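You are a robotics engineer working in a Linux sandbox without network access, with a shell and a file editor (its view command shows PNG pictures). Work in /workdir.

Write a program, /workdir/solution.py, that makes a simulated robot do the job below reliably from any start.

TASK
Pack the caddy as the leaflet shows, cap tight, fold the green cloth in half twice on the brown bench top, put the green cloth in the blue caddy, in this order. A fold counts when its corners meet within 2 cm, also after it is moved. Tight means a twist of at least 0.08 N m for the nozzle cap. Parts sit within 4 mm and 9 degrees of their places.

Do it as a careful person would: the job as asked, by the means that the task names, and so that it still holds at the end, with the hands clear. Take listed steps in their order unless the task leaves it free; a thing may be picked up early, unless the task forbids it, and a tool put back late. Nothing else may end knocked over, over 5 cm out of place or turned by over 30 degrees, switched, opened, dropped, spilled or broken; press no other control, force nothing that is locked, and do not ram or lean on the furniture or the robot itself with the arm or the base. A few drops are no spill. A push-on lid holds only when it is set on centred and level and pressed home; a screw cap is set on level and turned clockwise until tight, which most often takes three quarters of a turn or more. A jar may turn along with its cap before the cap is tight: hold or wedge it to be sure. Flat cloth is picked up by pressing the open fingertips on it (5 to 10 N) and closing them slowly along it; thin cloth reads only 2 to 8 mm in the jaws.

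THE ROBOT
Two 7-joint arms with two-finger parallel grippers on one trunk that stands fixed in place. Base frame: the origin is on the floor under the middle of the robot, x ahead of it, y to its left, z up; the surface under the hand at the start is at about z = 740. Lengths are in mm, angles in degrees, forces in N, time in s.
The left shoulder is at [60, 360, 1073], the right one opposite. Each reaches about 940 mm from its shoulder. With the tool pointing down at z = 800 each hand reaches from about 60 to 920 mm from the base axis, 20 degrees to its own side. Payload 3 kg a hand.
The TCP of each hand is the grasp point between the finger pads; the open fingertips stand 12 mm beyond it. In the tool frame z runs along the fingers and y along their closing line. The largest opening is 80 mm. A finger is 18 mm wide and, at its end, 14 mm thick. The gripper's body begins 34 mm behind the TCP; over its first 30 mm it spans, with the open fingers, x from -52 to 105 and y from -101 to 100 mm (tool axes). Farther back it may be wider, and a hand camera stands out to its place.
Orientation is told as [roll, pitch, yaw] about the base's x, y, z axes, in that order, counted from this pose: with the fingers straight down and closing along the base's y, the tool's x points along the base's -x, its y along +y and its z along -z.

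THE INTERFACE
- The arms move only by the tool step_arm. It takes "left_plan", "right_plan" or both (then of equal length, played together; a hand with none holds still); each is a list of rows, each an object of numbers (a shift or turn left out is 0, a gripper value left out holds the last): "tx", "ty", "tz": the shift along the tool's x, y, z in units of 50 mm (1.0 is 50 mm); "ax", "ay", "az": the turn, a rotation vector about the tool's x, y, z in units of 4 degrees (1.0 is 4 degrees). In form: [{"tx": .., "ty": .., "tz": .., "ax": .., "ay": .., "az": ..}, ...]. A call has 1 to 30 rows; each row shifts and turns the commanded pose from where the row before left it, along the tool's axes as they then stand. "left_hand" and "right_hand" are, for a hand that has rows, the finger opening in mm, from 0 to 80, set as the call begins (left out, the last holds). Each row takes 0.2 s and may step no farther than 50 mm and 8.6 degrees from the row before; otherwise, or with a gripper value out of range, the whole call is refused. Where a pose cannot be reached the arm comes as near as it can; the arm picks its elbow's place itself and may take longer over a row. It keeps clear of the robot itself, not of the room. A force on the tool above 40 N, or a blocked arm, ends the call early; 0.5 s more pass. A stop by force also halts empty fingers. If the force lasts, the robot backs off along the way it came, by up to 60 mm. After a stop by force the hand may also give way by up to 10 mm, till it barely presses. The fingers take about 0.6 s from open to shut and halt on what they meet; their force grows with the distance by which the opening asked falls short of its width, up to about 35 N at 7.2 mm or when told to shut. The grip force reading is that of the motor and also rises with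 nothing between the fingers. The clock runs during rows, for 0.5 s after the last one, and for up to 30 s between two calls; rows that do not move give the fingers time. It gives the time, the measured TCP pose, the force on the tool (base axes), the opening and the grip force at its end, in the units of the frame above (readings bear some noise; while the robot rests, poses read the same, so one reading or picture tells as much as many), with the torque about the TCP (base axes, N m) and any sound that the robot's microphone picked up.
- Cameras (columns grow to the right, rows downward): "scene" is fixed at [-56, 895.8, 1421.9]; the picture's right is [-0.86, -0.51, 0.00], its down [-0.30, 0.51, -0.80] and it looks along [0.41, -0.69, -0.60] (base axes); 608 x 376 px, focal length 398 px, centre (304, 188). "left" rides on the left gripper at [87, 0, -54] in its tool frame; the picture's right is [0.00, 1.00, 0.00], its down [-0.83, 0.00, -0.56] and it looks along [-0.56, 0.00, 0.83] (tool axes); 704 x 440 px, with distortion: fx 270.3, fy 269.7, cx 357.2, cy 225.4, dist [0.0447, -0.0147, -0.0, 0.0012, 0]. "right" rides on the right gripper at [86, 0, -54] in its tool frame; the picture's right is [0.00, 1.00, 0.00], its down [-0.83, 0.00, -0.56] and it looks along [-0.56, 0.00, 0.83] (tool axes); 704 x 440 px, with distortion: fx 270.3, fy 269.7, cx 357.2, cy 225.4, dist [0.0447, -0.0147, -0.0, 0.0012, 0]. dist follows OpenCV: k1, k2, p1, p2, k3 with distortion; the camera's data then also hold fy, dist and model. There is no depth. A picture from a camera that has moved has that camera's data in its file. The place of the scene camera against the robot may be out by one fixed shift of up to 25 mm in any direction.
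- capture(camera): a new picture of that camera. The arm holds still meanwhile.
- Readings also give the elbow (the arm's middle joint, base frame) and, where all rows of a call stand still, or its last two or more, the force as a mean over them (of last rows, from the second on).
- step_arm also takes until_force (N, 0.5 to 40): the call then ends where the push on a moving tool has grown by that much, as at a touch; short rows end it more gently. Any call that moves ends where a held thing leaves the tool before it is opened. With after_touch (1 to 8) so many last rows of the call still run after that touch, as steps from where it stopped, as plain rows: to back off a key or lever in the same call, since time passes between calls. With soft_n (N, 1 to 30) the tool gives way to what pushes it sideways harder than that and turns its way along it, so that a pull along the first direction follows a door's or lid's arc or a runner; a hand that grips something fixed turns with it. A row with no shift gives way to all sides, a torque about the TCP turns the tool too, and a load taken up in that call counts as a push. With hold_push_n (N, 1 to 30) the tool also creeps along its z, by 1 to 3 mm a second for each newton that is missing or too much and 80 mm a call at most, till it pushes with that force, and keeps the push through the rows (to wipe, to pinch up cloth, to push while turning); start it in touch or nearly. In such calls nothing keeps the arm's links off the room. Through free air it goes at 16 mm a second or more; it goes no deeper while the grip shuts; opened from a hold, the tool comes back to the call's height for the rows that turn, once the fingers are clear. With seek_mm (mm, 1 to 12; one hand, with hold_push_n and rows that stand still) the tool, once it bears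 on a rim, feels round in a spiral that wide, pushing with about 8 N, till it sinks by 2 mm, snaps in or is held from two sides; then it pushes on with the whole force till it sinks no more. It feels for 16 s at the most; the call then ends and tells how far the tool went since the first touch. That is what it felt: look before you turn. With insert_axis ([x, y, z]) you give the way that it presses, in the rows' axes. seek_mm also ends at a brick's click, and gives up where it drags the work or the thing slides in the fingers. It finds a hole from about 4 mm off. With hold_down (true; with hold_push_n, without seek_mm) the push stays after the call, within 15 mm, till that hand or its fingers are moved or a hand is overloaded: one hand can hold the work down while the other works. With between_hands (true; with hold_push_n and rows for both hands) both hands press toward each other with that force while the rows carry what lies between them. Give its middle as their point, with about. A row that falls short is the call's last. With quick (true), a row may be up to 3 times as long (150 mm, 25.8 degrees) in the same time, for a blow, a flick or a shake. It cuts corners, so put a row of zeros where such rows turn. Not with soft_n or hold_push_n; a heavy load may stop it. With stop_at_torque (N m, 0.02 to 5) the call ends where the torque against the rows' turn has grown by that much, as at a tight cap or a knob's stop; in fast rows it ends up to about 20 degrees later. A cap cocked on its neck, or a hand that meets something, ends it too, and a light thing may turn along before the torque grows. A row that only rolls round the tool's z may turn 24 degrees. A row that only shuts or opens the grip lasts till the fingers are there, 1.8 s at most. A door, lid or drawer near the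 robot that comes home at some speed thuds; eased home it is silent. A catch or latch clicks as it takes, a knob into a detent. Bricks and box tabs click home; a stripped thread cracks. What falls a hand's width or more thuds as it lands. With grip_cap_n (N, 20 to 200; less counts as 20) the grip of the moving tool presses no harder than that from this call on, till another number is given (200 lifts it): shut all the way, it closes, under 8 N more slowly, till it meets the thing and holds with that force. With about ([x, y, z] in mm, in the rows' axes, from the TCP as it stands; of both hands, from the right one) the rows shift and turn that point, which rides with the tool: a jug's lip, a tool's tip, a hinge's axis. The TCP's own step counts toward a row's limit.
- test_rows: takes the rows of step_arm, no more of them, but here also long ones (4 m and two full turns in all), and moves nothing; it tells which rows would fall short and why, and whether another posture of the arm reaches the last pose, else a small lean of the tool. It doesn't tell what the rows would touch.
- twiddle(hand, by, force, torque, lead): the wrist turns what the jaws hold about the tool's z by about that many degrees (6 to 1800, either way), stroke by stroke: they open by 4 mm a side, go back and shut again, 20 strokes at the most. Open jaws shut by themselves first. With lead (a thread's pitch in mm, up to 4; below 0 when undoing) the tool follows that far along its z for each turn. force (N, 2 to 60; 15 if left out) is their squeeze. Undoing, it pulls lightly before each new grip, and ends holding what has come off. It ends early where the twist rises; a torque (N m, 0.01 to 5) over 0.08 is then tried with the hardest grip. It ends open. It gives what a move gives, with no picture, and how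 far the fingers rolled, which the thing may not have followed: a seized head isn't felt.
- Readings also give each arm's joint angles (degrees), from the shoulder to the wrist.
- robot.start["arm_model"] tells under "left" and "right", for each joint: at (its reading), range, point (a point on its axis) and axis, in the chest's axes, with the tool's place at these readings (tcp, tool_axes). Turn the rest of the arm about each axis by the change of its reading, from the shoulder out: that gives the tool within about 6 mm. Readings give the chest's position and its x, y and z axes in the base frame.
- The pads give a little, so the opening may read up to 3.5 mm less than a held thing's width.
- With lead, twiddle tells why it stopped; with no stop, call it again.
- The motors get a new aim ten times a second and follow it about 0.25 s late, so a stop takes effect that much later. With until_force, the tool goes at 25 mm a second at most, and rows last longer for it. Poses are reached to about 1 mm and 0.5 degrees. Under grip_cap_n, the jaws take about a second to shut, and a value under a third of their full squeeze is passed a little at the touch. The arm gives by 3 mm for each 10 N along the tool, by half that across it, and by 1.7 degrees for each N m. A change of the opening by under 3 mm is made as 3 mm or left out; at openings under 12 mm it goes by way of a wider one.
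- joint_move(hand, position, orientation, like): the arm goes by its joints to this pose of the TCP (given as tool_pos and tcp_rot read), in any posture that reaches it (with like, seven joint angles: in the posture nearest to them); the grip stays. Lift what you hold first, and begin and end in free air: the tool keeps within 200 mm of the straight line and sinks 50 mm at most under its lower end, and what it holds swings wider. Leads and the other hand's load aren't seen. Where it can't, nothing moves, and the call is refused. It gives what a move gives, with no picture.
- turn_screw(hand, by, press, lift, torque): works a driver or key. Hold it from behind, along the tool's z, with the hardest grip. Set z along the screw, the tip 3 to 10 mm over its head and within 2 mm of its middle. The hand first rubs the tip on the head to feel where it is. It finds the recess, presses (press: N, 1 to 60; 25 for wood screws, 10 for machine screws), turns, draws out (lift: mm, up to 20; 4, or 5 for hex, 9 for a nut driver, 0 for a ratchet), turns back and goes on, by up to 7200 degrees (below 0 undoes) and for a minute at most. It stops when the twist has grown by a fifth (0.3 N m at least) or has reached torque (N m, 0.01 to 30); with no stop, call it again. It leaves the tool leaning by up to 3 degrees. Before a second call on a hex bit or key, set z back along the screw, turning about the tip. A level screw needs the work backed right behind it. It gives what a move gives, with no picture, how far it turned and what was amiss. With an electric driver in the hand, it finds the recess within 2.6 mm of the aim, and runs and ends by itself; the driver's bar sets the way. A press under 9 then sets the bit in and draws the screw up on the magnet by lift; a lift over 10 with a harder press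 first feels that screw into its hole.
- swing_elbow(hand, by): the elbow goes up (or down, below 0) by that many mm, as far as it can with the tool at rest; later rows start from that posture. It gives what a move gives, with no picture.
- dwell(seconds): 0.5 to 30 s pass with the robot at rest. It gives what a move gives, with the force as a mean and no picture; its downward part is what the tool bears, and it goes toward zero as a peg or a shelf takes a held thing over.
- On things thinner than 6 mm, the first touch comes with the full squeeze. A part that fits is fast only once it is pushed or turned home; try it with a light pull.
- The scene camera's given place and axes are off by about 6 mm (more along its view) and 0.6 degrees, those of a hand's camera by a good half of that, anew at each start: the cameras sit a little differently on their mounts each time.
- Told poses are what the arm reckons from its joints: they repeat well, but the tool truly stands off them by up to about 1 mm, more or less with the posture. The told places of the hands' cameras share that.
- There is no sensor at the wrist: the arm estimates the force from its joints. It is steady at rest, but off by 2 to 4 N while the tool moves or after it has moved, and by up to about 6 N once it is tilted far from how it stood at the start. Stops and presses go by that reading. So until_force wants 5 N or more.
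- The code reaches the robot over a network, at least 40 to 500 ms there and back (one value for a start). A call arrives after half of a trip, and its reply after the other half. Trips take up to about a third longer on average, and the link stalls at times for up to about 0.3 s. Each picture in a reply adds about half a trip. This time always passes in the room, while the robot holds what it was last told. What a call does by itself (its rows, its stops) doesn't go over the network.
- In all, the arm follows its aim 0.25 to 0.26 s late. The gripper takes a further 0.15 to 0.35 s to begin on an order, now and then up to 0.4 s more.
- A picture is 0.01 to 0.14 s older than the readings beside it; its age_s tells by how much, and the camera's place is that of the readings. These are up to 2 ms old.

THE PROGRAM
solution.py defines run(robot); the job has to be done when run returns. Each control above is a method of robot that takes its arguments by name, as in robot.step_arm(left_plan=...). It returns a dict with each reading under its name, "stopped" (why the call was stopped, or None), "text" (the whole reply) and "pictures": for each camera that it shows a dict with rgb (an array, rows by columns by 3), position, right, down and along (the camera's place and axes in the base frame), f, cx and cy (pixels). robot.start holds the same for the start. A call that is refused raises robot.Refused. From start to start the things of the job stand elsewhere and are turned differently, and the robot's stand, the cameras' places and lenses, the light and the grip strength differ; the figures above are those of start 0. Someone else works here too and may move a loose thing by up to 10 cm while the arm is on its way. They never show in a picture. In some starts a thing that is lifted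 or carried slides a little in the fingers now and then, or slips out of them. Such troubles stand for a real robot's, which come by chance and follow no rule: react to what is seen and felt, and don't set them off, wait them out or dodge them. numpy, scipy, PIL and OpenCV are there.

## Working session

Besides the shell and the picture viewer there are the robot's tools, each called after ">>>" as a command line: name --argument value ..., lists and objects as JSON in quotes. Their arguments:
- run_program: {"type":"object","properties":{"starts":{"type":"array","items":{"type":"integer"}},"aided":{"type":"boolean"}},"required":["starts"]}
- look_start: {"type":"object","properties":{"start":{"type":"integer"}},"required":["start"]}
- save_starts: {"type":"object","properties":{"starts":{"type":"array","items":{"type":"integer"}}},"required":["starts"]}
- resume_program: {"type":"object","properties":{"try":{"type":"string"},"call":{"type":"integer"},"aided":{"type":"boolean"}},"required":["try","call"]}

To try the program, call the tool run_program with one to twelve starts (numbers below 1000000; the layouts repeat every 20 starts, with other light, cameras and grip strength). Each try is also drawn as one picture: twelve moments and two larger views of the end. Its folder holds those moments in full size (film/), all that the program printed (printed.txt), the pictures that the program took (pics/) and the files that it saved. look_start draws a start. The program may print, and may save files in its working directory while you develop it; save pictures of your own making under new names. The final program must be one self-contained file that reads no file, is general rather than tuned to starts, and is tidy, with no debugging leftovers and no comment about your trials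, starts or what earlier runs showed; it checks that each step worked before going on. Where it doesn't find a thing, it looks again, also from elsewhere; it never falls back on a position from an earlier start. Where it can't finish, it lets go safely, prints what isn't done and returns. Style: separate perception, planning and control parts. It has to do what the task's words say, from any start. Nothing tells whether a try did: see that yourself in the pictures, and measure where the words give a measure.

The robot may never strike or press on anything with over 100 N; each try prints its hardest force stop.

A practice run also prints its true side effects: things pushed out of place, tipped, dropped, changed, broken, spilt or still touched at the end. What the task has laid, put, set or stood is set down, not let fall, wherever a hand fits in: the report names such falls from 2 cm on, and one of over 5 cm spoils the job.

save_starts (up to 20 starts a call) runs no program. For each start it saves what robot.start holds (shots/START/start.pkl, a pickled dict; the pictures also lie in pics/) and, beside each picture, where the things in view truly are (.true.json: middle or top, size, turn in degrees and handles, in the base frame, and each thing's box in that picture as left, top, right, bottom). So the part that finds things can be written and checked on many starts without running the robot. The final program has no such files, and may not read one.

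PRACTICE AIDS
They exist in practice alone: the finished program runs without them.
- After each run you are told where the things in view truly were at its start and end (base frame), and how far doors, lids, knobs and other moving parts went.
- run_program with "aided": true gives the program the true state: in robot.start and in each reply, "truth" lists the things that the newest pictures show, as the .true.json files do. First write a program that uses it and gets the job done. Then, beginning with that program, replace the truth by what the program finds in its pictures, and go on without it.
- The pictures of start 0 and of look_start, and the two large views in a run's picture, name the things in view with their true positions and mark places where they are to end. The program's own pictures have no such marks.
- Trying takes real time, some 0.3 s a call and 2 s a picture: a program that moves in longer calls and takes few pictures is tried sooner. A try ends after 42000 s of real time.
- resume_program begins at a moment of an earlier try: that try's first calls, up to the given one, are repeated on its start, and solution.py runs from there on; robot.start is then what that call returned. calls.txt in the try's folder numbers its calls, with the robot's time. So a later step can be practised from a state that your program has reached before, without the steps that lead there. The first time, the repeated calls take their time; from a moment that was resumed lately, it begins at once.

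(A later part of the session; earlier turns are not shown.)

```bash
cd /workdir && cat src/c_perception.py
```

```text
# ======================================================================================
# Perception
# ======================================================================================

BENCH_CHROMA = (0.21, 0.13)
COLOURS = {"red": ((0.7, 0.02), (1.7, 0.35), 0.15), "orange": ((0.57, 0.68), (0.74, 1.0), 0.08),
           "yellow": ((0.25, 0.85), (0.37, 1.8), 0.12), "wood": ((0.13, 0.21), (0.5, 0.75), 0.05),
           "white": ((-0.02, -0.02), (0.13, 0.16), 0.04), "bench": ((-0.04, -0.05), (0.4, 0.3), 0.045)}


class View:
    """A picture from a hand's camera, and the bodies (shape, pose) that block part of it."""

    def __init__(self, picture, mount, tool, opening):
        self.rgb, self.tool = picture["rgb"].astype(np.float32), tool
        self.told = Pose(picture["position"], np.array([picture[k] for k in ("right", "down", "along")]).T)
        self.pose = self.told @ mount
        self.focal = vec(picture["f"], picture.get("fy", picture["f"]))
        self.centre = vec(picture["cx"], picture["cy"]) - 0.5
        self.lens = np.array(picture.get("dist", np.zeros(5)), float)
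        self.blockers, self.maps = [(finger_shape(round(opening)), tool)], {}
        levels = np.log(cv2.GaussianBlur(self.rgb, (0, 0), 0.8) + 6)
        self.chroma = levels[..., :2] - levels[..., 1:]

    def mounted(self, mount):
        view = copy.copy(self)
        view.pose = self.told @ mount
        return view

    def among(self, bodies, fingers=True):
        view = copy.copy(self)
        view.blockers = self.blockers * fingers + list(bodies)
        return view

    def pixels(self, points, pose=None):
        local = (pose or self.pose).inverse() @ points
        depth = np.maximum(local[..., 2], 1e-3)
        x, y = (np.clip(local[..., k] / depth, -1.6, 1.6) for k in (0, 1))
        k1, k2, p1, p2, k3 = self.lens
        r = x * x + y * y
        gain = 1 + r * (k1 + r * (k2 + r * k3))
        bent = [x * gain + 2 * p1 * x * y + p2 * (r + 2 * x * x), y * gain + 2 * p2 * x * y + p1 * (r + 2 * y * y)]
        return np.stack(bent, -1) * self.focal + self.centre

    def on_level(self, pixels, z):
        """Where the sight lines of the pixels meet the height z."""
        pixels = np.asarray(pixels, float)
        plain = cv2.undistortPoints(((pixels - self.centre) / self.focal).reshape(-1, 1, 2), np.eye(3), self.lens)
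        rays = np.c_[plain[:, 0], np.ones(len(plain))] @ self.pose.R.T
        points = self.pose.p + rays * ((z - self.pose.p[2]) / np.minimum(rays[:, 2:], -1e-3))
        return points.reshape(pixels.shape[:-1] + (3,))

    def within(self, pixels, margin=3):
        return ((pixels >= margin) & (pixels <= np.array(self.rgb.shape[1::-1]) - 1 - margin)).all(-1)

    def sample(self, pixels, image=None):
        """Values of the picture, or of a map of it, at a table of pixels."""
        image = self.rgb if image is None else image
        return cv2.remap(image, pixels.astype(np.float32), None, cv2.INTER_LINEAR, borderMode=cv2.BORDER_REPLICATE)

    def tint(self, colour):
        """A map of how well the pixels agree with a colour."""
        if colour not in self.maps:
            start, end, width = map(np.float32, COLOURS[colour])
            offset, span = self.chroma - start, end - start
            offset -= np.clip(offset @ span / (span @ span), 0, 1)[..., None] * span
            self.maps[colour] = np.exp(-(offset ** 2).sum(2) / (2 * width ** 2))
        return self.maps[colour]

    def edge_map(self, radius):
        """For eight directions, maps of where a lone edge of that direction lies within the radius."""
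        if radius not in self.maps:
            levels = np.log(cv2.GaussianBlur(self.rgb, (0, 0), 0.9) + 20)
            gx, gy = (cv2.Sobel(levels, cv2.CV_32F, *order) / 8 for order in ((1, 0), (0, 1)))
            across = np.array([norm(gy * np.cos(a) - gx * np.sin(a), axis=2) for a in np.arange(8) * np.pi / 8])
            edges = np.clip(across / 0.05 - 0.4, 0, 1) * (across > 0.9 * across.max(0))
            disc = cv2.getStructuringElement(cv2.MORPH_ELLIPSE, (2 * radius + 1,) * 2)
            edges = np.array([cv2.GaussianBlur(cv2.dilate(np.float32(e), disc), (0, 0), radius) for e in edges])
            self.maps[radius] = np.float16(edges - edges.mean(0))
        return self.maps[radius]

    def shows(self, points):
        seen = self.within(self.pixels(points))
        for shape, pose in self.blockers:
            if seen.any():
                into = pose.inverse()
                seen[seen] = ~shape.hides(into @ points[seen], into @ self.pose.p, depth=-1)
        return seen


Match = namedtuple("Match", "points targets normals weights found")


def match_edges(view, shape, pose, reach):
    """For each visible edge sample of the shape, the likeliest edge in the picture within reach pixels."""
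    edges = shape.visible_edges(pose.inverse() @ view.pose.p)
    seen = view.shows(pose @ edges.points)
    points, tangents, weights = edges.points[seen], edges.tangents[seen], edges.weights[seen]
    if not len(points):
        return Match(points, np.zeros((0, 2)), np.zeros((0, 2)), weights, weights)
    spots = view.pixels(pose @ points)
    along = view.pixels(pose @ (points + tangents)) - spots
    weights = weights * np.minimum(norm(along, axis=1), 1)
    along = unit(along)
    normals = along[:, ::-1] * [1, -1]
    offsets = np.arange(-reach - 1.5, reach + 1.6, 0.5)
    lines = spots[:, None] + offsets[:, None] * normals[:, None]
    colours = np.mean([view.sample(lines + along[:, None] * k) for k in (-1.5, -0.5, 0.5, 1.5)], axis=0)
    slope = norm(colours[:, 4:] + colours[:, 3:-1] - colours[:, 1:-3] - colours[:, :-4], axis=2) / 2
    left, middle, right = slope[:, :-2], slope[:, 1:-1], slope[:, 2:]
    offsets = offsets[3:-3]
    merit = (middle >= left) * (middle > right) * middle * np.exp(-0.7 * (offsets / reach) ** 2)
    row, best = np.arange(len(points)), merit.argmax(1)
    left, middle, right = left[row, best], middle[row, best], right[row, best]
    offset = offsets[best] + np.clip(0.25 * (right - left) / np.maximum(2 * middle - left - right, 1e-3), -0.3, 0.3)
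    level = norm(colours.mean(1), axis=1)
    found = np.clip((merit[row, best] / (level * 0.05 + 3) - 0.6) / 1.4, 0, 1)
    return Match(points, spots + offset[:, None] * normals, normals, weights, found)


def misses(view, match, pose, camera=None):
    return ((view.pixels(pose @ match.points, camera) - match.targets) * match.normals).sum(1)


def fit(sights, spread, reaches, mounted=None):
    """Parameters x, of the given prior spread, for which each sight (view, shape, posed(x)) fits the picture's edges.

    With mounted(x), the camera's offset on its mount is fitted too. Also gives the share of edges found.
    """
    x, spread = np.zeros(len(spread)), np.array(spread, float)

    def residuals(x):
        return np.concatenate([misses(view, match, posed(x), mounted and view.told @ mounted(x))
                               for (view, _, posed), match in zip(sights, matches)])

    for reach in reaches:
        for view, _, _ in sights if mounted else ():
            view.pose = view.told @ mounted(x)
        matches = [match_edges(view, shape, posed(x), reach) for view, shape, posed in sights]
        weights, found = (np.concatenate([getattr(m, name) for m in matches]) for name in ("weights", "found"))
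        error = residuals(x)
        slopes = np.stack([(residuals(x + step) - error) / 0.01 for step in np.eye(len(x)) * 0.01], 1)
        step = np.zeros(len(x))
        for scale in (reach, reach / 2, reach / 3, reach / 4):
            trust = weights * found / (1 + ((error + slopes @ step) / scale) ** 2) ** 2
            step = -np.linalg.solve(slopes.T * trust @ slopes + np.diag(spread ** -2),
                                    slopes.T * trust @ error + x / spread ** 2)
        x = x + step
    hits = weights * found * np.exp(-(residuals(x) / 1.2) ** 2)
    return x, hits.sum() / (weights.sum() + 3)


def best_fit(results):
    """Of results that end in a quality, the best one."""
    return max(results, key=lambda result: result[-1], default=(None, 0))


def shifted(pose, x):
    """The pose moved by x[:3] and turned about its own place by x[3:], in base axes."""
    return Pose(pose.p + x[:3], rotation(x[3:6]) @ pose.R)


def slid(pose, x):
    """The pose moved and turned on its support."""
    return shifted(pose, vec(x[0], x[1], 0, 0, 0, x[2]))


RESTING, LOOSE = (8, 8, 0.3, 0.1, 0.1, 8), (8, 8, 4, 4, 4, 8)


def refine(views, shape, pose, reaches=(5, 3, 2, 2), spread=RESTING):
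    """A pose fitted to the pictures, and the share of edges found."""
    x, quality = fit([(view, shape, lambda x: shifted(pose, x)) for view in views], spread, reaches)
    return shifted(pose, x), quality


def refine_grasp(view, part, grasp):
    """The grasp as the picture shows it, and the share of edges found. The part may have slid between the pads."""
    def attempt(start, spread, reaches, bonus=0):
        def held(x):
            return Pose(start[:3] + x[:3], rotation(start[3:] + x[3:])) @ grasp.pose.inverse()

        x, quality = fit([(view, part.shape, lambda x: view.tool @ held(x))], spread, reaches)
        return grasp._replace(pose=held(x).inverse()), quality + bonus

    found = attempt(np.zeros(6), (0.8, 0.3, 0.8, 0.3, 0.6, 0.5), (5, 3, 2, 2), bonus=0.05)
    if found[1] < 0.7:
        starts = itertools.product((-5, 0, 5), [0], (-4, 0, 5, 10), [0], (-14, -7, 0, 7, 14), [0])
        found = best_fit([found] + [attempt(vec(*start), (3, 0.3, 3, 0.3, 4, 0.5), (9, 5, 3, 2)) for start in starts])
    return found


def calibrate(views, caddy, bodies=()):
    """The true seat of the views' camera on its mount, the caddy's pose, and how well they fit the pictures."""
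    def attempt(views, mount, pose, spread, reaches):
        def mounted(x):
            return mount @ Pose(x[:3], rotation(x[3:6]))

        sights = [(view.among([], fingers=False), FingerMarks(), lambda x, view=view: view.tool) for view in views]
        sights += [(view.among(bodies), CADDY, lambda x: shifted(pose, x[6:])) for view in views if pose]
        x, quality = fit(sights, spread, reaches, mounted)
        return mounted(x), pose and shifted(pose, x[6:]), quality

    mount = best_fit(attempt(views[:2], Pose(shift), None, (4, 4, 6, 0.01, 0.01, 0.01), (8, 5, 3, 2))
                     for shift in itertools.product((-6, -2, 2, 6), (-6, -2, 2, 6), (-7, 0, 7)))[0]
    spread = (1.5, 1.5, 1.5, 0.4, 0.4, 0.4, 5, 5, 0.5, 0.02, 0.02, 2)
    return best_fit(attempt(views, mount, caddy + shift, spread, (6, 4, 3, 2, 2, 2))
                    for shift in grid((-5, 6), (-5, 6), 5))


class Scene:
    """Where the things are, as last seen."""

    SHAPES = {"caddy": CADDY, "rack": RACK, "leaflet": LEAFLET, **{name: part.shape for name, part in PARTS.items()}}

    def __init__(self):
        self.poses = {}
        self.clutter = np.zeros((0, 3))

    def bodies(self, *without):
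        return [(self.SHAPES[name], pose) for name, pose in self.poses.items() if name not in without]

    def clouds(self, *without):
        """Points on all that stands above the bench and the caddy's floor."""
        return [pose @ shape.points[(shape is not CADDY) | (np.abs(shape.points[:, 2] - FLOOR) > 0.1)]
                for shape, pose in self.bodies(*without)] + [self.clutter]

    def seat(self, name):
        if name == "cap":
            return (self.poses["bottle"] if self.seated("bottle") else self.seat("bottle")) + UP * CAP_SEAT
        return self.poses["caddy"] @ Pose((SOCKETS[name], INSERT_Y, FLOOR))

    def seated(self, name):
        if name not in self.poses or (name == "cap" and not self.seated("bottle")):
            return False
        offsets = [self.seat(name).inverse() @ self.poses[name] @ twin for twin in PARTS[name].twins]
        return any(norm(offset.p) < 3.5 and norm(rotation_vector(offset.R)) < 8.5 for offset in offsets)

    def shift_caddy(self, pose):
        """Gives the caddy a new pose, along with the parts that sit in it."""
        shift = pose @ self.poses["caddy"].inverse()
        for name in ["caddy", *filter(self.seated, PARTS)]:
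            self.poses[name] = shift @ self.poses[name]

    def refit(self, name, views, **options):
        return refine([view.among(self.bodies(name)) for view in views], self.SHAPES[name], self.poses[name], **options)


def blobs(mask, count):
    """The pixels of the largest connected patches of a mask."""
    _, labels, stats, _ = cv2.connectedComponentsWithStats(mask.astype(np.uint8), connectivity=4)
    order = np.argsort(-stats[1:, cv2.CC_STAT_AREA])[:count] + 1
    return [np.argwhere(labels == k)[:, ::-1] for k in order]


def find_caddy(view):
    """The caddy's pose, by its blue floor, and how well it fits the picture."""
    guesses = []
    for pixels in blobs((view.chroma.sum(2) < -0.33) & (view.chroma[..., 1] < -0.1), 3):
        outline = view.on_level(cv2.convexHull(pixels)[:, 0], BENCH + WALL_TOP)
        (x, y), size, angle = cv2.minAreaRect(outline[:, :2].astype(np.float32))
        if min(size) > 100 and max(size) < 330:
            for yaw in angle + np.arange(4) * 90:
                guess = Pose((x, y, BENCH), turn(UP, yaw)) @ Pose(-flat(COMPARTMENT))
                guesses.append(refine([view], CADDY, guess, (12, 8, 5, 3, 2), LOOSE))
    pose, quality = best_fit(guesses)
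    return pose and Pose(flat(pose.p) + UP * BENCH, turn(UP, heading(pose.R[:, 0]))), quality


def balance(views, caddy):
    """Takes the colour cast out of the views, by the bench around the caddy."""
    spots = caddy @ grid((-170, 250), (-200, 200), 10)
    spots = spots[CADDY.distance(caddy.inverse() @ spots) > 15]
    samples = [view.sample(view.pixels(spots[view.among([(CADDY, caddy)]).shows(spots)])[None], view.chroma)[0]
               for view in views]
    cast = np.float32(np.median(np.vstack(samples), axis=0) - BENCH_CHROMA)
    for view in views:
        view.chroma, view.maps = view.chroma - cast, {}


def grid(xs, ys, step):
    x, y = np.meshgrid(np.arange(*xs, step, float), np.arange(*ys, step, float))
    return np.stack([x.ravel(), y.ravel(), 0 * x.ravel()], 1)


def chunks(points, size=1500):
    return [points[first:first + size] for first in range(0, len(points), size)]


def tinted(views, colour, points):
    """How well a table of points has the colour, over the views that frame them."""
    total, count = 0, 0.5
    for view in views:
        pixels = view.pixels(points)
        inside = view.within(pixels)
        total, count = total + inside * view.sample(pixels, view.tint(colour)), count + inside
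    return total / count


def outlined(views, shape, R, places, radius):
    """How well the pictures show the outline of the shape, turned by R, at each of the places."""
    points, tangents, first, second = (column @ R.T for column in shape.sparse_edges[:4])
    total, count = 0, 1
    for view in views:
        sight = unit(view.pose.p - places - points.mean(0))
        owner, edge = np.nonzero(faces_eye(sight @ first.T, sight @ second.T, (first * second).sum(1)))
        spots = places[owner] + points[edge]
        pixels = view.pixels(spots)
        along = view.pixels(spots + tangents[edge]) - pixels
        inside, weight = view.within(pixels), np.minimum(norm(along, axis=1), 1)
        column, row = (pixels * inside[:, None]).round().astype(int).T
        found = view.edge_map(radius)[(heading(along.T) / 22.5).round().astype(int) % 8, row, column]
        total = total + np.bincount(owner, found * inside * weight, len(places))
        count = count + np.bincount(owner, np.where(inside, 1, 0.3) * weight, len(places))
    return total / count


def search(views, shape, rest, spots, yaws, radius=1, most=6):
    """The likeliest poses of a shape that rests in the given way, with its coloured middle over one of the spots."""
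    colour, core = shape.solids[0].colour, rest @ shape.core
    middle = core.mean(0)
    spots = np.vstack([some[tinted(views, colour, some[None] + UP * middle[2])[0] > 0.4] for some in chunks(spots)])
    found = []
    for yaw, some in itertools.product(yaws, chunks(spots)):
        pose = Pose(R=turn(UP, yaw)) @ (rest + -flat(middle))
        colours = tinted(views, colour, some[:, None] + pose @ shape.core).mean(1)
        some, colours = some[colours > 0.4], colours[colours > 0.4]
        if len(some):
            scores = outlined(views, shape, pose.R, some + pose.p, radius) + 0.3 * colours
            found += [(scores[k], some[k], yaw, pose) for k in np.argsort(-scores)[:20]]
    chosen = []
    for _, spot, yaw, pose in sorted(found, key=lambda item: -item[0]):
        if len(chosen) < most and all(norm(spot - s) > 7 * radius or abs(wrap(yaw - y)) > 25 for s, y, _ in chosen):
            chosen.append((spot, yaw, pose + spot))
    return [pose for _, _, pose in chosen]


class Finder:
    """Searches several views of the bench for things, and enters them into the scene."""

    def __init__(self, scene, views):
        self.scene, self.views = scene, views
        balance(views, scene.poses["caddy"])

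    def spots(self, step, room):
        """Points on the bench and on the caddy's floor around which no known thing stands within the room."""
        caddy = self.scene.poses["caddy"]
        spots = grid((-190, 520), (-400, 330), step)
        spots[CADDY.distance(spots + UP * 2) < 0] += UP * FLOOR
        spots = caddy @ spots
        for shape, pose in self.scene.bodies():
            spots = spots[shape.distance(pose.inverse() @ (spots + UP * (room + 2))) > room]
        return spots

    def best(self, name, guesses, reaches=(5, 3, 2, 2)):
        shape, found = Scene.SHAPES[name], []
        views = [view.among(self.scene.bodies(name)) for view in self.views]
        for guess in guesses:
            pose, quality = refine(views, shape, guess, reaches)
            core, colour = pose @ shape.core, shape.solids[0].colour
            tints = [view.sample(view.pixels(core[None]), view.tint(colour))[0, view.shows(core)] for view in views]
            found.append((pose, quality * min(sum(map(sum, tints)) / (sum(map(len, tints)) + 3) / 0.4, 1)))
        return best_fit(found)

    def fixture(self, name):
        """Finds a large thing that stands about square to the caddy."""
        found = self.best(name, [self.scene.poses.pop(name)] if name in self.scene.poses else [])
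        if found[1] < 0.4:
            yaws = heading(self.scene.poses["caddy"].R[:, 0]) + np.arange(-21, 22, 3)
            guesses = search(self.views, Scene.SHAPES[name], Pose(), self.spots(7, 15), yaws, radius=3, most=8)
            found = best_fit([found, self.best(name, guesses, (10, 6, 4, 2, 2))])
        return self.enter(name, *found, least=0.3)

    def slots(self, part):
        """The free slots and sockets that the part may stand in."""
        poses = self.scene.poses
        slots = [self.scene.seat(name) for name in PARTS if PARTS[name] is part]
        if part is CAP:
            slots += [slots[0] + UP * CAP_LOOSE * share for share in (0.5, 1)]
        if "rack" in poses:
            slots += [poses["rack"] @ Pose((x, 0, RACK_FLOOR)) for kind, x in RACK_SLOTS if kind is part]
        taken = [pose.p for name, pose in poses.items() if name in PARTS]
        return [slot for slot in slots if all(norm(slot.p - place) > 10 for place in taken)]

    def part(self, name):
        part = PARTS[name]
        known = [self.scene.poses.pop(name)] if name in self.scene.poses else []
        found = self.best(name, known + self.slots(part))
        for rest in part.rests:
            if found[1] < 0.55:
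                guesses = search(self.views, part.shape, rest, self.spots(3, 3), part.yaws(rest, 15))
                found = best_fit([found, self.best(name, guesses)])
        return self.enter(name, *found, least=0.42)

    def enter(self, name, pose, quality, least):
        if quality > least:
            self.scene.poses[name] = pose
        return quality > least

    def clutter(self):
        """Points, up to the caddy's height, where something unknown may stand beside the caddy."""
        levels = np.arange(6, WALL_TOP + 1, 6)
        points = self.scene.poses["caddy"] @ (grid((-170, 450), (-480, -150), 4) + levels[:, None, None] * UP)
        bare, odd = False, 0
        for view in self.views:
            unknown = np.ones(view.rgb.shape[:2], np.uint8)
            for shape, pose in view.blockers + self.scene.bodies():
                for solid in shape.solids:
                    cv2.fillConvexPoly(unknown, cv2.convexHull(np.int32(view.pixels(pose @ solid.corners))), 0)
            pixels = view.pixels(points)
            seen = view.within(pixels) & (view.sample(pixels, cv2.erode(unknown, np.ones((7, 7)))) > 0)
            bench = view.sample(pixels, view.tint("bench")) > 0.4
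            bare, odd = bare | (seen & bench), odd + (seen & ~bench)
        return points[~bare & (odd >= 2)]
```

```bash
cd /workdir && cat src/e_control.py src/f_packing.py src/z_run.py
```

```text
# ======================================================================================
# Control
# ======================================================================================


class Trouble(Exception):
    """A step went wrong; it may be tried again."""


class Slipped(Trouble):
    """The held thing has left the fingers."""


class OutOfReach(Trouble):
    """The arm came only near to a pose."""


class Body:
    """The robot's arms and cameras, driven by poses."""

    def __init__(self, robot):
        self.robot, self.reading = robot, robot.start
        self.arms = {hand: Arm(robot.start, hand) for hand in HANDS}
        self.mounts = {hand: Pose() for hand in HANDS}
        self.aim = {hand: self.pose(hand) for hand in HANDS}

    def pose(self, hand):
        angles = Rotation.from_euler("xyz", self.reading[hand + "_tcp_rot"], degrees=True)
        return Pose(self.reading[hand + "_tool_pos"], angles.as_matrix() @ TOOL_DOWN)

    def joints(self, hand):
        return np.array(self.reading[hand + "_joint angles"], float)

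    def opening(self, hand):
        return self.reading[hand + "_grip_width"]

    def look(self, hand):
        picture = self.robot.capture(camera=hand)["pictures"][hand]
        return View(picture, self.mounts[hand], self.pose(hand), self.opening(hand))

    def call(self, control, hands, **arguments):
        """Uses a control that leaves the hands wherever it ends."""
        try:
            self.reading = getattr(self.robot, control)(**arguments)
        except self.robot.Refused as refusal:
            raise Trouble(f"{control} was refused: {refusal}")
        self.aim.update({hand: self.pose(hand) for hand in hands})

    def rows(self, ways, length, angle):
        """Equally many rows for each hand, through the poses of its way."""
        here, rows = {hand: self.aim[hand] for hand in ways}, {hand: [] for hand in ways}
        for poses in zip(*ways.values()):
            count = max(len(here[hand].steps_to(pose, length, angle)) for hand, pose in zip(ways, poses))
            for hand, pose in zip(ways, poses):
                stops = [here[hand].toward(pose, k / count) for k in range(count + 1)]
                for step in (a.inverse() @ b for a, b in zip(stops, stops[1:])):
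                    numbers = [*step.p / 50, *rotation_vector(step.R) / 4]
                    rows[hand].append(dict(zip(("tx", "ty", "tz", "ax", "ay", "az"), map(float, numbers))))
                here[hand] = pose
        return rows

    def move(self, ways, length=45, angle=8, opening=None, rest=0, **options):
        """Leads the hands through their ways together. True if that ended early at the touch asked for."""
        rows = {hand: plan + [{}] * rest for hand, plan in self.rows(ways, length, angle).items()}
        if opening is not None:
            options.update({hand + "_hand": float(opening) for hand in ways})
        for first in range(0, len(next(iter(rows.values()))), 30):
            self.call("step_arm", ways, **{hand + "_plan": rows[hand][first:first + 30] for hand in ways}, **options)
            stopped = self.reading["stopped"]
            if stopped and "left the tool" in stopped:
                raise Slipped("the held thing left the fingers")
            if stopped and "until_force" in options and "as much as was asked" in stopped:
                return True
            if stopped:
                raise Trouble(stopped)
            if "out of reach" in self.reading["text"]:
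                raise OutOfReach("a pose was out of reach")
        for hand, way in ways.items():
            if "hold_push_n" not in options and norm(self.aim[hand].p - way[-1].p) < 4:
                self.aim[hand] = way[-1]
        return False

    def go(self, hand, *poses, **options):
        return self.move({hand: poses}, **options)

    def exactly(self, hand, pose):
        """The aim under which the hand, which stands a little off its aim, comes to the pose."""
        now, aim = self.pose(hand), self.aim[hand]
        return Pose(pose.p + aim.p - now.p, aim.R @ now.R.T @ pose.R)

    def grip(self, hands, opening, rest=2, **options):
        """Sets the fingers. A jolt as they meet a thing stops the call, so it is given once more."""
        try:
            self.move({hand: [self.aim[hand]] for hand in hands}, opening=opening, rest=rest, **options)
        except Trouble:
            self.move({hand: [self.aim[hand]] for hand in hands}, opening=opening, rest=rest, **options)

    def withdraw(self, hand, *poses):
        """Goes through the poses into free air, as far as the arm can."""
        for pose in poses:
            with contextlib.suppress(OutOfReach):
                self.go(hand, pose, length=30)

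    def enter(self, hand, route):
        """Takes the hand from free air to the first pose of a route, in the route's posture."""
        first = route.way[0]
        if route.by_rows:
            self.go(hand, first)
            return
        self.withdraw(hand, hub(self.aim[hand]))
        angles = Rotation.from_matrix(first.R @ TOOL_DOWN).as_euler("xyz", degrees=True)
        self.call("joint_move", [hand], hand=hand, position=first.p.tolist(), orientation=angles.tolist(),
                  like=route.joints.tolist())

    def enter_any(self, hand, routes):
        """Enters the first of the routes that the robot takes, and gives its index."""
        for k, route in enumerate(routes[:6]):
            try:
                self.enter(hand, route if k == 0 else route._replace(by_rows=False))
                return k
            except Trouble:
                continue
        raise Trouble("the arm found no way there")

    def reach(self, hand, pose):
        """From free air to another pose in free air."""
        arm, state = self.arms[hand], (self.joints(hand), self.aim[hand])
        routes = arm.routes([[pose]], *state, by_rows_only=True)[0]
        if not routes or routes[0].cost > 3:
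            routes = arm.routes([[hub(pose), pose]], *state)[0]
        if len(routes[self.enter_any(hand, routes)].way) > 1:
            self.go(hand, pose)

    def look_from(self, hand, eye, yaw, target):
        self.reach(hand, viewpoint(self.arms[hand], eye, yaw, target))
        return self.look(hand)

    def park(self, hand):
        self.reach(hand, Pose(self.arms[hand].shoulder * (1, 1.45, 0) + (420, 0, CRUISE), tool_axes(0)))

# ======================================================================================
# The job: packing
# ======================================================================================

HAND = "right"
TIGHT = 0.14
OVERVIEWS = ((500, -150), (400, -50), (620, -250), (550, 50), (450, -350))
SURVEY = (((-110, -170, 320), 0, (-50, -170, 20)), ((-20, 20, 320), -45, (60, -120, 20)),
          ((170, -170, 330), 90, (170, -170, 20)), ((20, -380, 300), 80, (50, -200, 20)))
SECOND_SURVEY = (((-80, 120, 340), 0, (0, 120, 0)), ((150, 60, 340), 45, (200, 100, 0)),
                 ((-60, -330, 320), 0, (30, -330, 0)), ((200, -330, 330), 90, (230, -280, 0)))
SPOTS = ((0, 0), (55, 0), (-55, 0), (0, 45), (0, -45))
CORNER_SPOTS = ((85, 70), (-85, 70), (0, 75), (85, 0), (-85, 0))
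SOCKET_DEPTH = INSERT_TOP - FLOOR


class Packer:
    """Puts the parts into the caddy in the leaflet's order, and screws the cap tight."""

    def __init__(self, body, scene):
        self.body, self.scene = body, scene
        self.held, self.tight, self.failed = None, False, []

    def undone(self):
        return [name for name in PARTS if not self.scene.seated(name) or (name == "cap" and not self.tight)]

    def overview(self):
        for x, y in OVERVIEWS:
            view = self.body.look_from(HAND, vec(x, y, 1230), 0, vec(x - 70, y, BENCH))
            caddy, quality = find_caddy(view)
            if quality > 0.6:
                return view, caddy
        raise Trouble("the caddy is not to be seen")

    def survey(self):
        """Looks at the caddy and the bench beside it from several sides, and finds what stands there."""
        body, scene = self.body, self.scene
        body.grip([HAND], 80, rest=0)
        view, caddy = self.overview()
        views = [view]
        for stations in (SURVEY, SECOND_SURVEY):
            views += [body.look_from(HAND, caddy.p + eye, yaw, caddy.p + target) for eye, yaw, target in stations]
            body.mounts[HAND], scene.poses["caddy"], _ = calibrate(views, caddy, scene.bodies("caddy", "leaflet"))
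            finder = Finder(scene, [view.mounted(body.mounts[HAND]) for view in views])
            finder.fixture("rack")
            missing = [name for name in ("leaflet", *PARTS)
                       if not (finder.part if name in PARTS else finder.fixture)(name)]
            if not missing:
                scene.clutter = finder.clutter()
                self.tight &= scene.seated("cap")
                return
        raise Trouble(f"the {missing[0]} is not to be seen")

    def planner(self, name, *without):
        body, obstacles = self.body, Obstacles(self.scene.clouds(name, *without))
        return PartPlanner(body.arms[HAND], body.joints(HAND), body.aim[HAND], obstacles, PARTS[name], self.failed)

    def spots(self, offsets):
        return [self.scene.poses["caddy"] @ (COMPARTMENT + (x, y, 0)) for x, y in offsets]

    def sight(self, name, frame):
        """The part's frame as the hand's camera sees it now; it must be about where it was."""
        scene, part = self.scene, PARTS[name]
        scene.poses[name], view = frame, self.body.look(HAND)
        seen, quality = best_fit(scene.refit(name, [view], reaches=reaches) for reaches in ((4, 3, 2), (10, 6, 3, 2)))
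        if quality < 0.35 or norm(seen @ part.middle - frame @ part.middle) > 9:
            raise Trouble(f"the {name} is not where it was")
        scene.poses[name] = seen
        return seen

    def take(self, name, transfers):
        """Picks the part up by the best transfer that the arm enters, and gives that transfer."""
        body = self.body
        if not transfers:
            raise Trouble(f"the hand finds no way to take the {name}")
        transfer = transfers[body.enter_any(HAND, [transfer.route for transfer in transfers])]
        grasp, pick = transfer.grasp, transfer.pick
        body.go(HAND, *way_in(pick.tool)[:2], opening=pick.opening, length=30)
        frame = self.sight(name, pick.frame)
        self.failed.append(pick.tool)
        touched = body.go(HAND, (frame @ grasp.pose).back(35), length=6, until_force=12)
        if not touched:
            frame = self.sight(name, frame)
            tool = body.exactly(HAND, frame @ grasp.pose)
            touched = body.go(HAND, tool.back(28), tool, length=6, until_force=12)
        if touched:
            raise Trouble(f"the hand met something on its way to the {name}")
        body.grip([HAND], 0, rest=3)
        if not grasp.width - 6 < body.opening(HAND) < grasp.width + 3:
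            body.grip([HAND], pick.opening)
            raise Trouble(f"the fingers did not close on the {name}")
        del self.scene.poses[name]
        self.held = name, pick._replace(frame=frame), grasp
        body.go(HAND, tool + UP * 30, length=8)
        body.go(HAND, aloft(tool, load_of(PARTS[name], grasp)), length=25)
        self.failed.pop()
        return transfer

    def bring(self, place):
        """Carries the held part over a place, and sees how it sits in the fingers there."""
        body, (name, origin, grasp) = self.body, self.held
        body.go(HAND, aloft(place.tool, load_of(PARTS[name], grasp)), length=35)
        view = body.look(HAND)
        if body.opening(HAND) < grasp.width / 2:
            raise Slipped(f"the {name} has left the fingers")
        seen, quality = refine_grasp(view, PARTS[name], grasp)
        grasp = seen if quality > 0.35 else grasp
        self.held = name, origin, grasp
        return view, grasp

    def follow_caddy(self, view):
        """Sights the caddy past the held part; it must be about where it was."""
        name, _, grasp = self.held
        held = PARTS[name].shape, view.tool @ grasp.pose.inverse()
        seen, quality = self.scene.refit("caddy", [view.among([held])])
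        if quality < 0.45:
            raise Trouble("the caddy is not where it was")
        self.scene.shift_caddy(seen)

    def let_go(self, name, frame, opening):
        """Leaves the part in this frame and takes the hand away; gives a picture taken on the way."""
        body = self.body
        body.grip([HAND], opening)
        self.held, self.scene.poses[name], tool = None, frame, body.aim[HAND]
        if name == "cap" and self.cap_on_neck():
            # The ribbed cap can cling to a pad; rocking the open hand sheds it.
            body.go(HAND, tool @ Pose(R=turn(Y, 28 if tool.R[2, 0] < 0.25 else -28)), tool, angle=5)
        out = way_out(tool)
        body.go(HAND, out[0], length=12)
        view = body.look(HAND)
        body.withdraw(HAND, *out[1:])
        return view

    def set_down(self, place, in_caddy=False):
        view, grasp = self.bring(place)
        if in_caddy:
            self.follow_caddy(view)
        tool = place.frame @ grasp.pose
        self.body.go(HAND, tool + UP * 30, length=25)
        self.body.go(HAND, tool + UP * 5, length=4, until_force=6)
        self.body.go(HAND, tool + UP * -1, length=1.5, until_force=6)
        self.let_go(self.held[0], place.frame, place.opening)

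    def set_aside(self, name, transfers):
        self.set_down(self.take(name, transfers).place, in_caddy=True)

    def aim_at(self, name, place, twin, height):
        """Holds the part at this height over its seat, and gives its frame and the tool's pose at the seat."""
        view, grasp = self.bring(place)
        self.follow_caddy(view)
        self.body.go(HAND, self.scene.seat(name) @ twin @ grasp.pose + UP * height, length=25)
        self.follow_caddy(self.body.look(HAND))
        return self.scene.seat(name) @ twin, self.scene.seat(name) @ twin @ grasp.pose

    def insert(self, name, transfers):
        body, place = self.body, self.take(name, transfers).place
        twin = self.scene.seat(name).inverse() @ place.frame
        for _ in range(3):
            frame, tool = self.aim_at(name, place, twin, SOCKET_DEPTH + 22)
            body.go(HAND, body.exactly(HAND, tool + UP * (SOCKET_DEPTH + 5)), length=8)
            aim = body.exactly(HAND, tool)
            if body.go(HAND, aim + UP * (SOCKET_DEPTH + 4), aim + UP * (SOCKET_DEPTH - 7), length=1.5, until_force=6):
                body.call("step_arm", [HAND], **{HAND + "_plan": [{}] * 3}, hold_push_n=8, seek_mm=4,
                          insert_axis=(tool.R.T @ -UP).tolist())
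                aim = body.aim[HAND].at_height(aim.p[2])
            if 1.5 < body.pose(HAND).p[2] - tool.p[2] < SOCKET_DEPTH - 2:
                body.go(HAND, aim + UP * 0.3, length=2.5, until_force=8)
            if body.pose(HAND).p[2] - tool.p[2] < SOCKET_DEPTH - 10:
                return self.check_seat(name, self.let_go(name, frame, place.opening))
            body.go(HAND, body.aim[HAND] + UP * 25, length=8)
        raise Trouble(f"the {name} does not go in")

    def check_seat(self, name, view):
        if self.scene.refit(name, [view], spread=(1, 1, 0.7, 1, 1, 2))[1] < 0.4:
            raise Trouble(f"the {name} does not show in its seat")

    def cap_on_neck(self):
        return norm(self.scene.poses["cap"].p - self.scene.seat("cap").p) < CAP_LOOSE + 4

    def set_on(self, name, transfers):
        """Sets the cap on the bottle's neck."""
        body, place, neck = self.body, self.take(name, transfers).place, BOTTLE.height - CAP_SEAT
        frame, tool = self.aim_at(name, place, self.scene.seat(name).inverse() @ place.frame, neck + 15)
        body.go(HAND, body.exactly(HAND, tool + UP * (neck + 4)), length=6)
        body.go(HAND, body.exactly(HAND, tool), length=1.2, until_force=5)
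        self.check_seat(name, self.let_go(name, frame + UP * CAP_LOOSE, place.opening))

    def tighten(self):
        """Takes the cap from above, and turns it till it is tight and down on the neck."""
        body, scene = self.body, self.scene
        tool = Pose(scene.poses["cap"].p + UP * 15, tool_axes(0))
        body.reach(HAND, hub(tool))
        body.go(HAND, tool.back(STAND_OFF), opening=44, length=30)
        cap = self.sight("cap", scene.poses["cap"])
        tool = body.exactly(HAND, tool + flat(cap.p - tool.p))
        if body.go(HAND, tool.back(35), tool, length=6, until_force=12):
            raise Trouble("the hand met something on its way to the cap")
        body.call("twiddle", [HAND], hand=HAND, by=1040, force=15, torque=TIGHT, lead=3)
        self.tight = "rose to the torque" in body.reading["text"]
        self.check_seat("cap", self.let_go("cap", scene.seat("cap"), 46))

    def boxed_in(self, name, *without):
        planner, rest = self.planner(name, *without), self.scene.poses[name]
        return not planner.picks(rest) and not planner.makeshift_picks(rest)

    def bottle_would_bar_cap(self):
        scene, bottle = self.scene, self.scene.poses["bottle"]
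        scene.poses["bottle"] = scene.seat("bottle")
        barred = self.boxed_in("cap")
        scene.poses["bottle"] = bottle
        return barred

    def make_room(self, name):
        """Sets aside a loose part that stands in the way of the hand."""
        scene, loose = self.scene, [other for other in self.undone() if other != name]
        blockers = [other for other in loose if not self.boxed_in(name, other)]
        for pair in itertools.combinations(loose, 2):
            blockers = blockers or (() if self.boxed_in(name, *pair) else pair)
        for other in blockers:
            transfers = self.planner(other).aside(scene.poses[other], self.spots(CORNER_SPOTS), scene.seat(other))
            if transfers:
                return self.set_aside(other, transfers)
        raise Trouble(f"the hand finds no way to take the {name}")

    def step(self, name):
        """Does the next thing that is needed to get the part into its seat."""
        if name == "cap" and self.cap_on_neck():
            return self.tighten()
        early = name == "bottle" and self.bottle_would_bar_cap()
        name = "cap" if early else name
        if self.boxed_in(name):
            return self.make_room(name)
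        planner, rest, goal = self.planner(name), self.scene.poses[name], self.scene.seat(name)
        transfers = [] if early else planner.direct(rest, goal)
        if not transfers or transfers[0].cost > 30:
            others = planner.aside(rest, self.spots(SPOTS), goal)
            if others and (not transfers or others[0].cost + 15 < transfers[0].cost):
                return self.set_aside(name, others)
        (self.set_on if name == "cap" else self.insert)(name, transfers)

    def recover(self, trouble):
        """Puts back what is still held, and takes the hand into free air."""
        body = self.body
        if self.held and not isinstance(trouble, Slipped) and body.opening(HAND) > 2:
            with contextlib.suppress(Trouble):
                name, origin, grasp = self.held
                body.withdraw(HAND, aloft(body.aim[HAND], load_of(PARTS[name], grasp)))
                self.set_down(origin)
        if self.held:
            self.held = None
            body.grip([HAND], min(body.opening(HAND) + 12, 80))
        if aloft(body.aim[HAND]).p[2] > body.aim[HAND].p[2]:
            body.withdraw(HAND, *way_out(body.aim[HAND]))

    def run(self):
        """True once a survey shows every part in its seat."""
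        self.body.park("left")
        for _ in range(8):
            try:
                self.survey()
                if not self.undone():
                    return True
                for _ in range(14):
                    if self.undone():
                        self.step(self.undone()[0])
            except Trouble as trouble:
                print("Packing:", trouble)
                with contextlib.suppress(Trouble):
                    self.recover(trouble)
        return False


def run(robot):
    Packer(Body(robot), Scene()).run()
```

```bash
cd /workdir && cat dev/t11.py dev/log.py dev/sub.py dev/lg.sh dev/ld.py
```

```text
exec(open('/workdir/dev/ld.py').read())
# dry run of the packing plan on recorded surveys
d=lambda T:'(%d,%d)'%(wrap(heading(T.R[:,1])-90),round(np.degrees(np.arctan2(-T.R[2,0],-T.R[2,2]))))
class R: pass
for a in sys.argv[1:]:
    a=sorted(glob.glob(f'runs/03[67]_start{a}'))[-1]; n=int(a.split('start')[1]); r=R(); r.start=load('shots/%d/start.pkl'%(n%20)); t=time.time()
    views=[rec(f'{a}/v00{k}.pkl')['view'] for k in range(5)]
    m,caddy,q=calibrate(views,find_caddy(views[0])[0]); sc=Scene(); sc.poses['caddy']=caddy; F=Finder(sc,[v.mounted(m) for v in views])
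    ok=[F.part(name) if name in PARTS else F.fixture(name) for name in ['rack','leaflet',*PARTS]]; sc.clutter=F.clutter()
    P=Packer(Body(r),sc); out=[]
    def show(k,name,T):
        p=T[0]; out.append('%s%s c%d w%d%s%s'%(k,name[:3],p.cost,p.grasp.width,d(p.pick.tool),d(p.place.tool))) if k or p.cost>14 else None; sc.poses[name]=p.place.frame
    P.set_aside=lambda n,T:show('>>',n,T); P.insert=P.set_on=lambda n,T:show('',n,T); P.tighten=lambda:setattr(P,'tight',True)
    try:
        for _ in range(14):
            if P.undone(): P.step(P.undone()[0])
    except Exception as e: out.append('FAIL '+repr(e))
    print(n,all(ok),P.undone(),' | '.join(out),'%.0fs'%(time.time()-t),flush=True)


# ---------------- dev: logging
import os,re,time,pickle,builtins,traceback,sys
np.set_printoptions(precision=1,suppress=True,linewidth=220)
_log=open('log.txt','a',buffering=1); T0=time.time()
def log(*a): builtins.print(*a,file=_log)
def start_no():
    m=re.search(r'start(\d+)',os.getcwd()); return int(m.group(1)) if m else -1
def where(): return '>'.join(f.name for f in traceback.extract_stack() if f.filename==__file__ and f.name not in ('where','run','wrapped','call','move','go','__call__','<lambda>','traced','_run'))
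def ps(T): return '%s/%s'%(np.round(T.p,1),np.round([heading(T.R[:,0]) if T.R[2,2]>.7 else heading(T.R[:,2]),np.degrees(np.arccos(np.clip(T.R[2,2],-1,1)))],1)) if T is not None else 'None'
class Spy:
    def __init__(s,r): s.r=r; s.start=dict(r.start); s.start.setdefault('arm_model',pickle.load(open('/workdir/shots/0/start.pkl','rb'))['arm_model']); s.Refused=r.Refused; s.n=0; s.k=0; s.last=r.start; s.truth=r.start.get('truth'); globals()['SPY']=s
    def __getattr__(s,name):
        def wrapped(**kw):
            try: r=getattr(s.r,name)(**kw)
            except s.r.Refused as e: log('   REFUSED',name,e); raise
            s.n+=1; s.truth=r.get('truth',s.truth)
            if name=='capture':
                cam=kw['camera']; pic=dict(r['pictures'][cam]); pic['rgb']=cv2.imencode('.png',pic['rgb'])[1]
                pickle.dump(dict(pic=pic,cam=cam,where=where(),truth=s.truth,name=globals().get('NOW'),reading={k:v for k,v in s.last.items() if k not in('pictures','truth')},mount=[(m.p,m.R) for m in [BODY.mounts.get(cam,Pose())]][0],scene={k:(v.p,v.R) for k,v in SCENE.poses.items()}),open('v%03d.pkl'%s.k,'wb'))
                log('   #%d pic v%03d'%(s.n,s.k),where()); s.k+=1; return r
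            s.last=r; hs=[h for h in HANDS if h+'_plan' in kw or kw.get('hand')==h]
            ex=[l for l in r['text'].split('\n') if l and not re.match(r'(left_|right_|time|chest|left joints|right joints|stops so far|stopped: None)',l)]
            log('   #%d %s t%.0f(%d)'%(s.n,name[:5],r['time'],time.time()-T0),where().split('>')[-1],{k:v for k,v in kw.items() if k in('until_force','hold_push_n','seek_mm')} or '',*['%s %s %s F%s w%s q%s'%(h[0],r[h+'_tool_pos'],r[h+'_tcp_rot'],r[h+'_ft_force'],r[h+'_grip_width'],np.round(r[h+'_joint angles']).astype(int).tolist()) for h in hs],ex or '')
            return r
        return wrapped
def trace(owner,name,show=None,before=None):
    f=owner[name] if isinstance(owner,dict) else getattr(owner,name)
    def traced(*a,**k):
        if before: before(*a,**k)
        t=time.process_time()
        try: r=f(*a,**k)
        except Exception as e: log('!!',name,type(e).__name__,e); raise
        if show: log(name,show(r,*a,**k),'[%.1fs]'%(time.process_time()-t))
        return r
    if isinstance(owner,dict): owner[name]=traced
    else: setattr(owner,name,traced)
TN={'bottle':'square bottle','cap':'nozzle cap','brush':'round brush','pencil':'flat pencil','first pad':'clamp pad','second pad':'clamp pad','caddy':'blue caddy','leaflet':'leaflet'}
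def tru(name,pose):
    if not SPY.truth or name not in TN or pose is None: return ''
    c=pose@(PARTS[name].middle if name in PARTS else UP*21); ts=[t for t in SPY.truth if t['name']==TN[name] and 'centre' in t]
    if not ts: return 'unseen'
    t=min(ts,key=lambda t:norm(c-t['centre'])); return 'err %s true %s yaw %s tilt %s'%(c-t['centre'],t['centre'],t['yaw'],t['tilt'])
dd=lambda T:'(%d,%d)'%(wrap(heading(T.R[:,1])-90),round(np.degrees(np.arctan2(-T.R[2,0],-T.R[2,2]))))
def show_plan(r,*a,**k): return 'NONE' if not r else 'n%d c%.0f w%.0f/%d %s %s rows %s'%(len(r),r[0].cost,r[0].grasp.width,r[0].pick.opening,dd(r[0].pick.tool),dd(r[0].place.tool),r[0].route.by_rows)
G=globals()
trace(PartPlanner,'direct',show_plan); trace(PartPlanner,'aside',show_plan)
trace(Scene,'refit',lambda r,s,n,*a,**k:'%s %s q%.2f %s'%(n,ps(r[0]),r[1],tru(n,r[0])))
trace(G,'refine_grasp',lambda r,v,p,g:'d %s rot %s q%.2f %s'%((r[0].pose.inverse()@g.pose).p,rotation_vector((r[0].pose.inverse()@g.pose).R),r[1],tru(NOW,v.tool@r[0].pose.inverse())))
trace(G,'calibrate',lambda r,*a:'%s %s %s q%.2f'%(r[0].p,np.round(rotation_vector(r[0].R),2).tolist(),ps(r[1]),r[2]))
trace(Packer,'take',None,lambda s,n,t:(G.update(NOW=n),log('== TAKE',n)))
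trace(Finder,'enter',lambda r,s,n,p,q,least=0:'%s %s q%.2f %s'%(n,ps(p),q,tru(n,p) if n in PARTS else ''))
trace(Packer,'recover',None,lambda s,t:log('== RECOVER',t))
trace(Body,'__init__',None,lambda s,r:G.update(BODY=s)); trace(Scene,'__init__',None,lambda s:G.update(SCENE=s))
_run=run
def run(robot):
    try: _run(Spy(robot))
    except Exception: log(traceback.format_exc()); builtins.print('CRASH',traceback.format_exc()[-200:])
def restore(run,k,body,scene):
    d=pickle.load(open('/workdir/runs/%s/v%03d.pkl'%(run,k),'rb')); body.mounts[d['cam']]=Pose(*d['mount']); scene.poses.update({n:Pose(*v) for n,v in d['scene'].items()})
def truths(*names): log('TRUTH',[(t['name'],t.get('centre'),t.get('yaw'),t.get('tilt')) for t in SPY.truth or [] if any(n in t['name'] for n in names)])
def sub(f,a,b):
    s=open(f).read(); assert s.count(a)==1,(f,a[:60],s.count(a)); open(f,'w').write(s.replace(a,b))
A,B,C,D,E,F,G,Z=['/workdir/src/%s.py'%n for n in('a_geometry','b_models','c_perception','d_planning','e_control','f_packing','g_folding','z_run')]
def between(f,a,b,new):
    s=open(f).read(); i=s.index(a); j=s.index(b,i) if b else len(s); open(f,'w').write(s[:i]+new+s[j:])
#!/bin/bash
# lg.sh run pattern-from count : compact log
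grep -v ' pic v' /workdir/runs/$1/log.txt | egrep -v "${4:-  #.* (reach|enter|withdraw|grip|overview) }" | sed -E 's/\[[0-9.]+s\]//; s/ +/ /g; s/np.float64//g; s/ q\[[-0-9, ]*\]//; s/stopped in row [0-9]* \(right hand\): //; s/\(the readings are from after the stop\); the commanded pose is now the measured one//' | grep -A${3:-30} -m1 -- "$2" | cut -c1-${W:-200}
import glob,pickle,os,sys,time
for _f in sorted(glob.glob('/workdir/src/[a-y]_*.py')): exec(compile(open(_f).read(),_f,'exec'))
np.set_printoptions(precision=2,suppress=True,linewidth=200)
def load(f): return pickle.load(open(f,'rb'))
def draw(view,items,scale=3,crop=True,pad=15):
    im=cv2.resize(view.rgb[...,::-1].clip(0,255).astype(np.uint8),None,fx=scale,fy=scale,interpolation=cv2.INTER_CUBIC); allp=[]
    for shape,pose in items:
        e=shape.visible_edges(pose.inverse()@view.pose.p); P=pose@e.points; P=P[view.shows(P)] if len(P) else P
        if not len(P): continue
        px=view.pixels(P); allp.append(px)
        for u in (px+.5)*scale-.5: cv2.circle(im,tuple(int(round(a*8)) for a in u),8,(0,255,0),-1,cv2.LINE_AA,3)
    if crop and allp:
        a=np.vstack(allp); lo=np.maximum(a.min(0)-pad,0)*scale; hi=(a.max(0)+pad)*scale; im=im[int(lo[1]):int(hi[1]),int(lo[0]):int(hi[0])]
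    return im
def sheet(ims,cols,size=None,f='/workdir/dev/v.png'):
    w,h=size or (max(i.shape[1] for i in ims),max(i.shape[0] for i in ims)); out=np.zeros((-(-len(ims)//cols)*h,cols*w,3),np.uint8)
    for k,i in enumerate(ims):
        s=min(w/i.shape[1],h/i.shape[0]); i=cv2.resize(i,(min(w,int(i.shape[1]*s)),min(h,int(i.shape[0]*s))),interpolation=cv2.INTER_AREA if s<1 else cv2.INTER_CUBIC) if size else i
        out[k//cols*h:k//cols*h+i.shape[0],k%cols*w:k%cols*w+i.shape[1]]=i
    cv2.imwrite(f,out)
def rec(f):
    d=load(f); d['pic']['rgb']=cv2.imdecode(d['pic']['rgb'],1); r=d['reading']; h=d['cam']
    if h in HANDS:
        d['tool']=Pose(r[h+'_tool_pos'],Rotation.from_euler('xyz',r[h+'_tcp_rot'],degrees=True).as_matrix()@TOOL_DOWN)
        d['view']=View(d['pic'],Pose(*d['mount']),d['tool'],r[h+'_grip_width'])
    else: d['view']=View(d['pic'])
    d['scene']={k:Pose(*v) for k,v in d['scene'].items()}; return d
```

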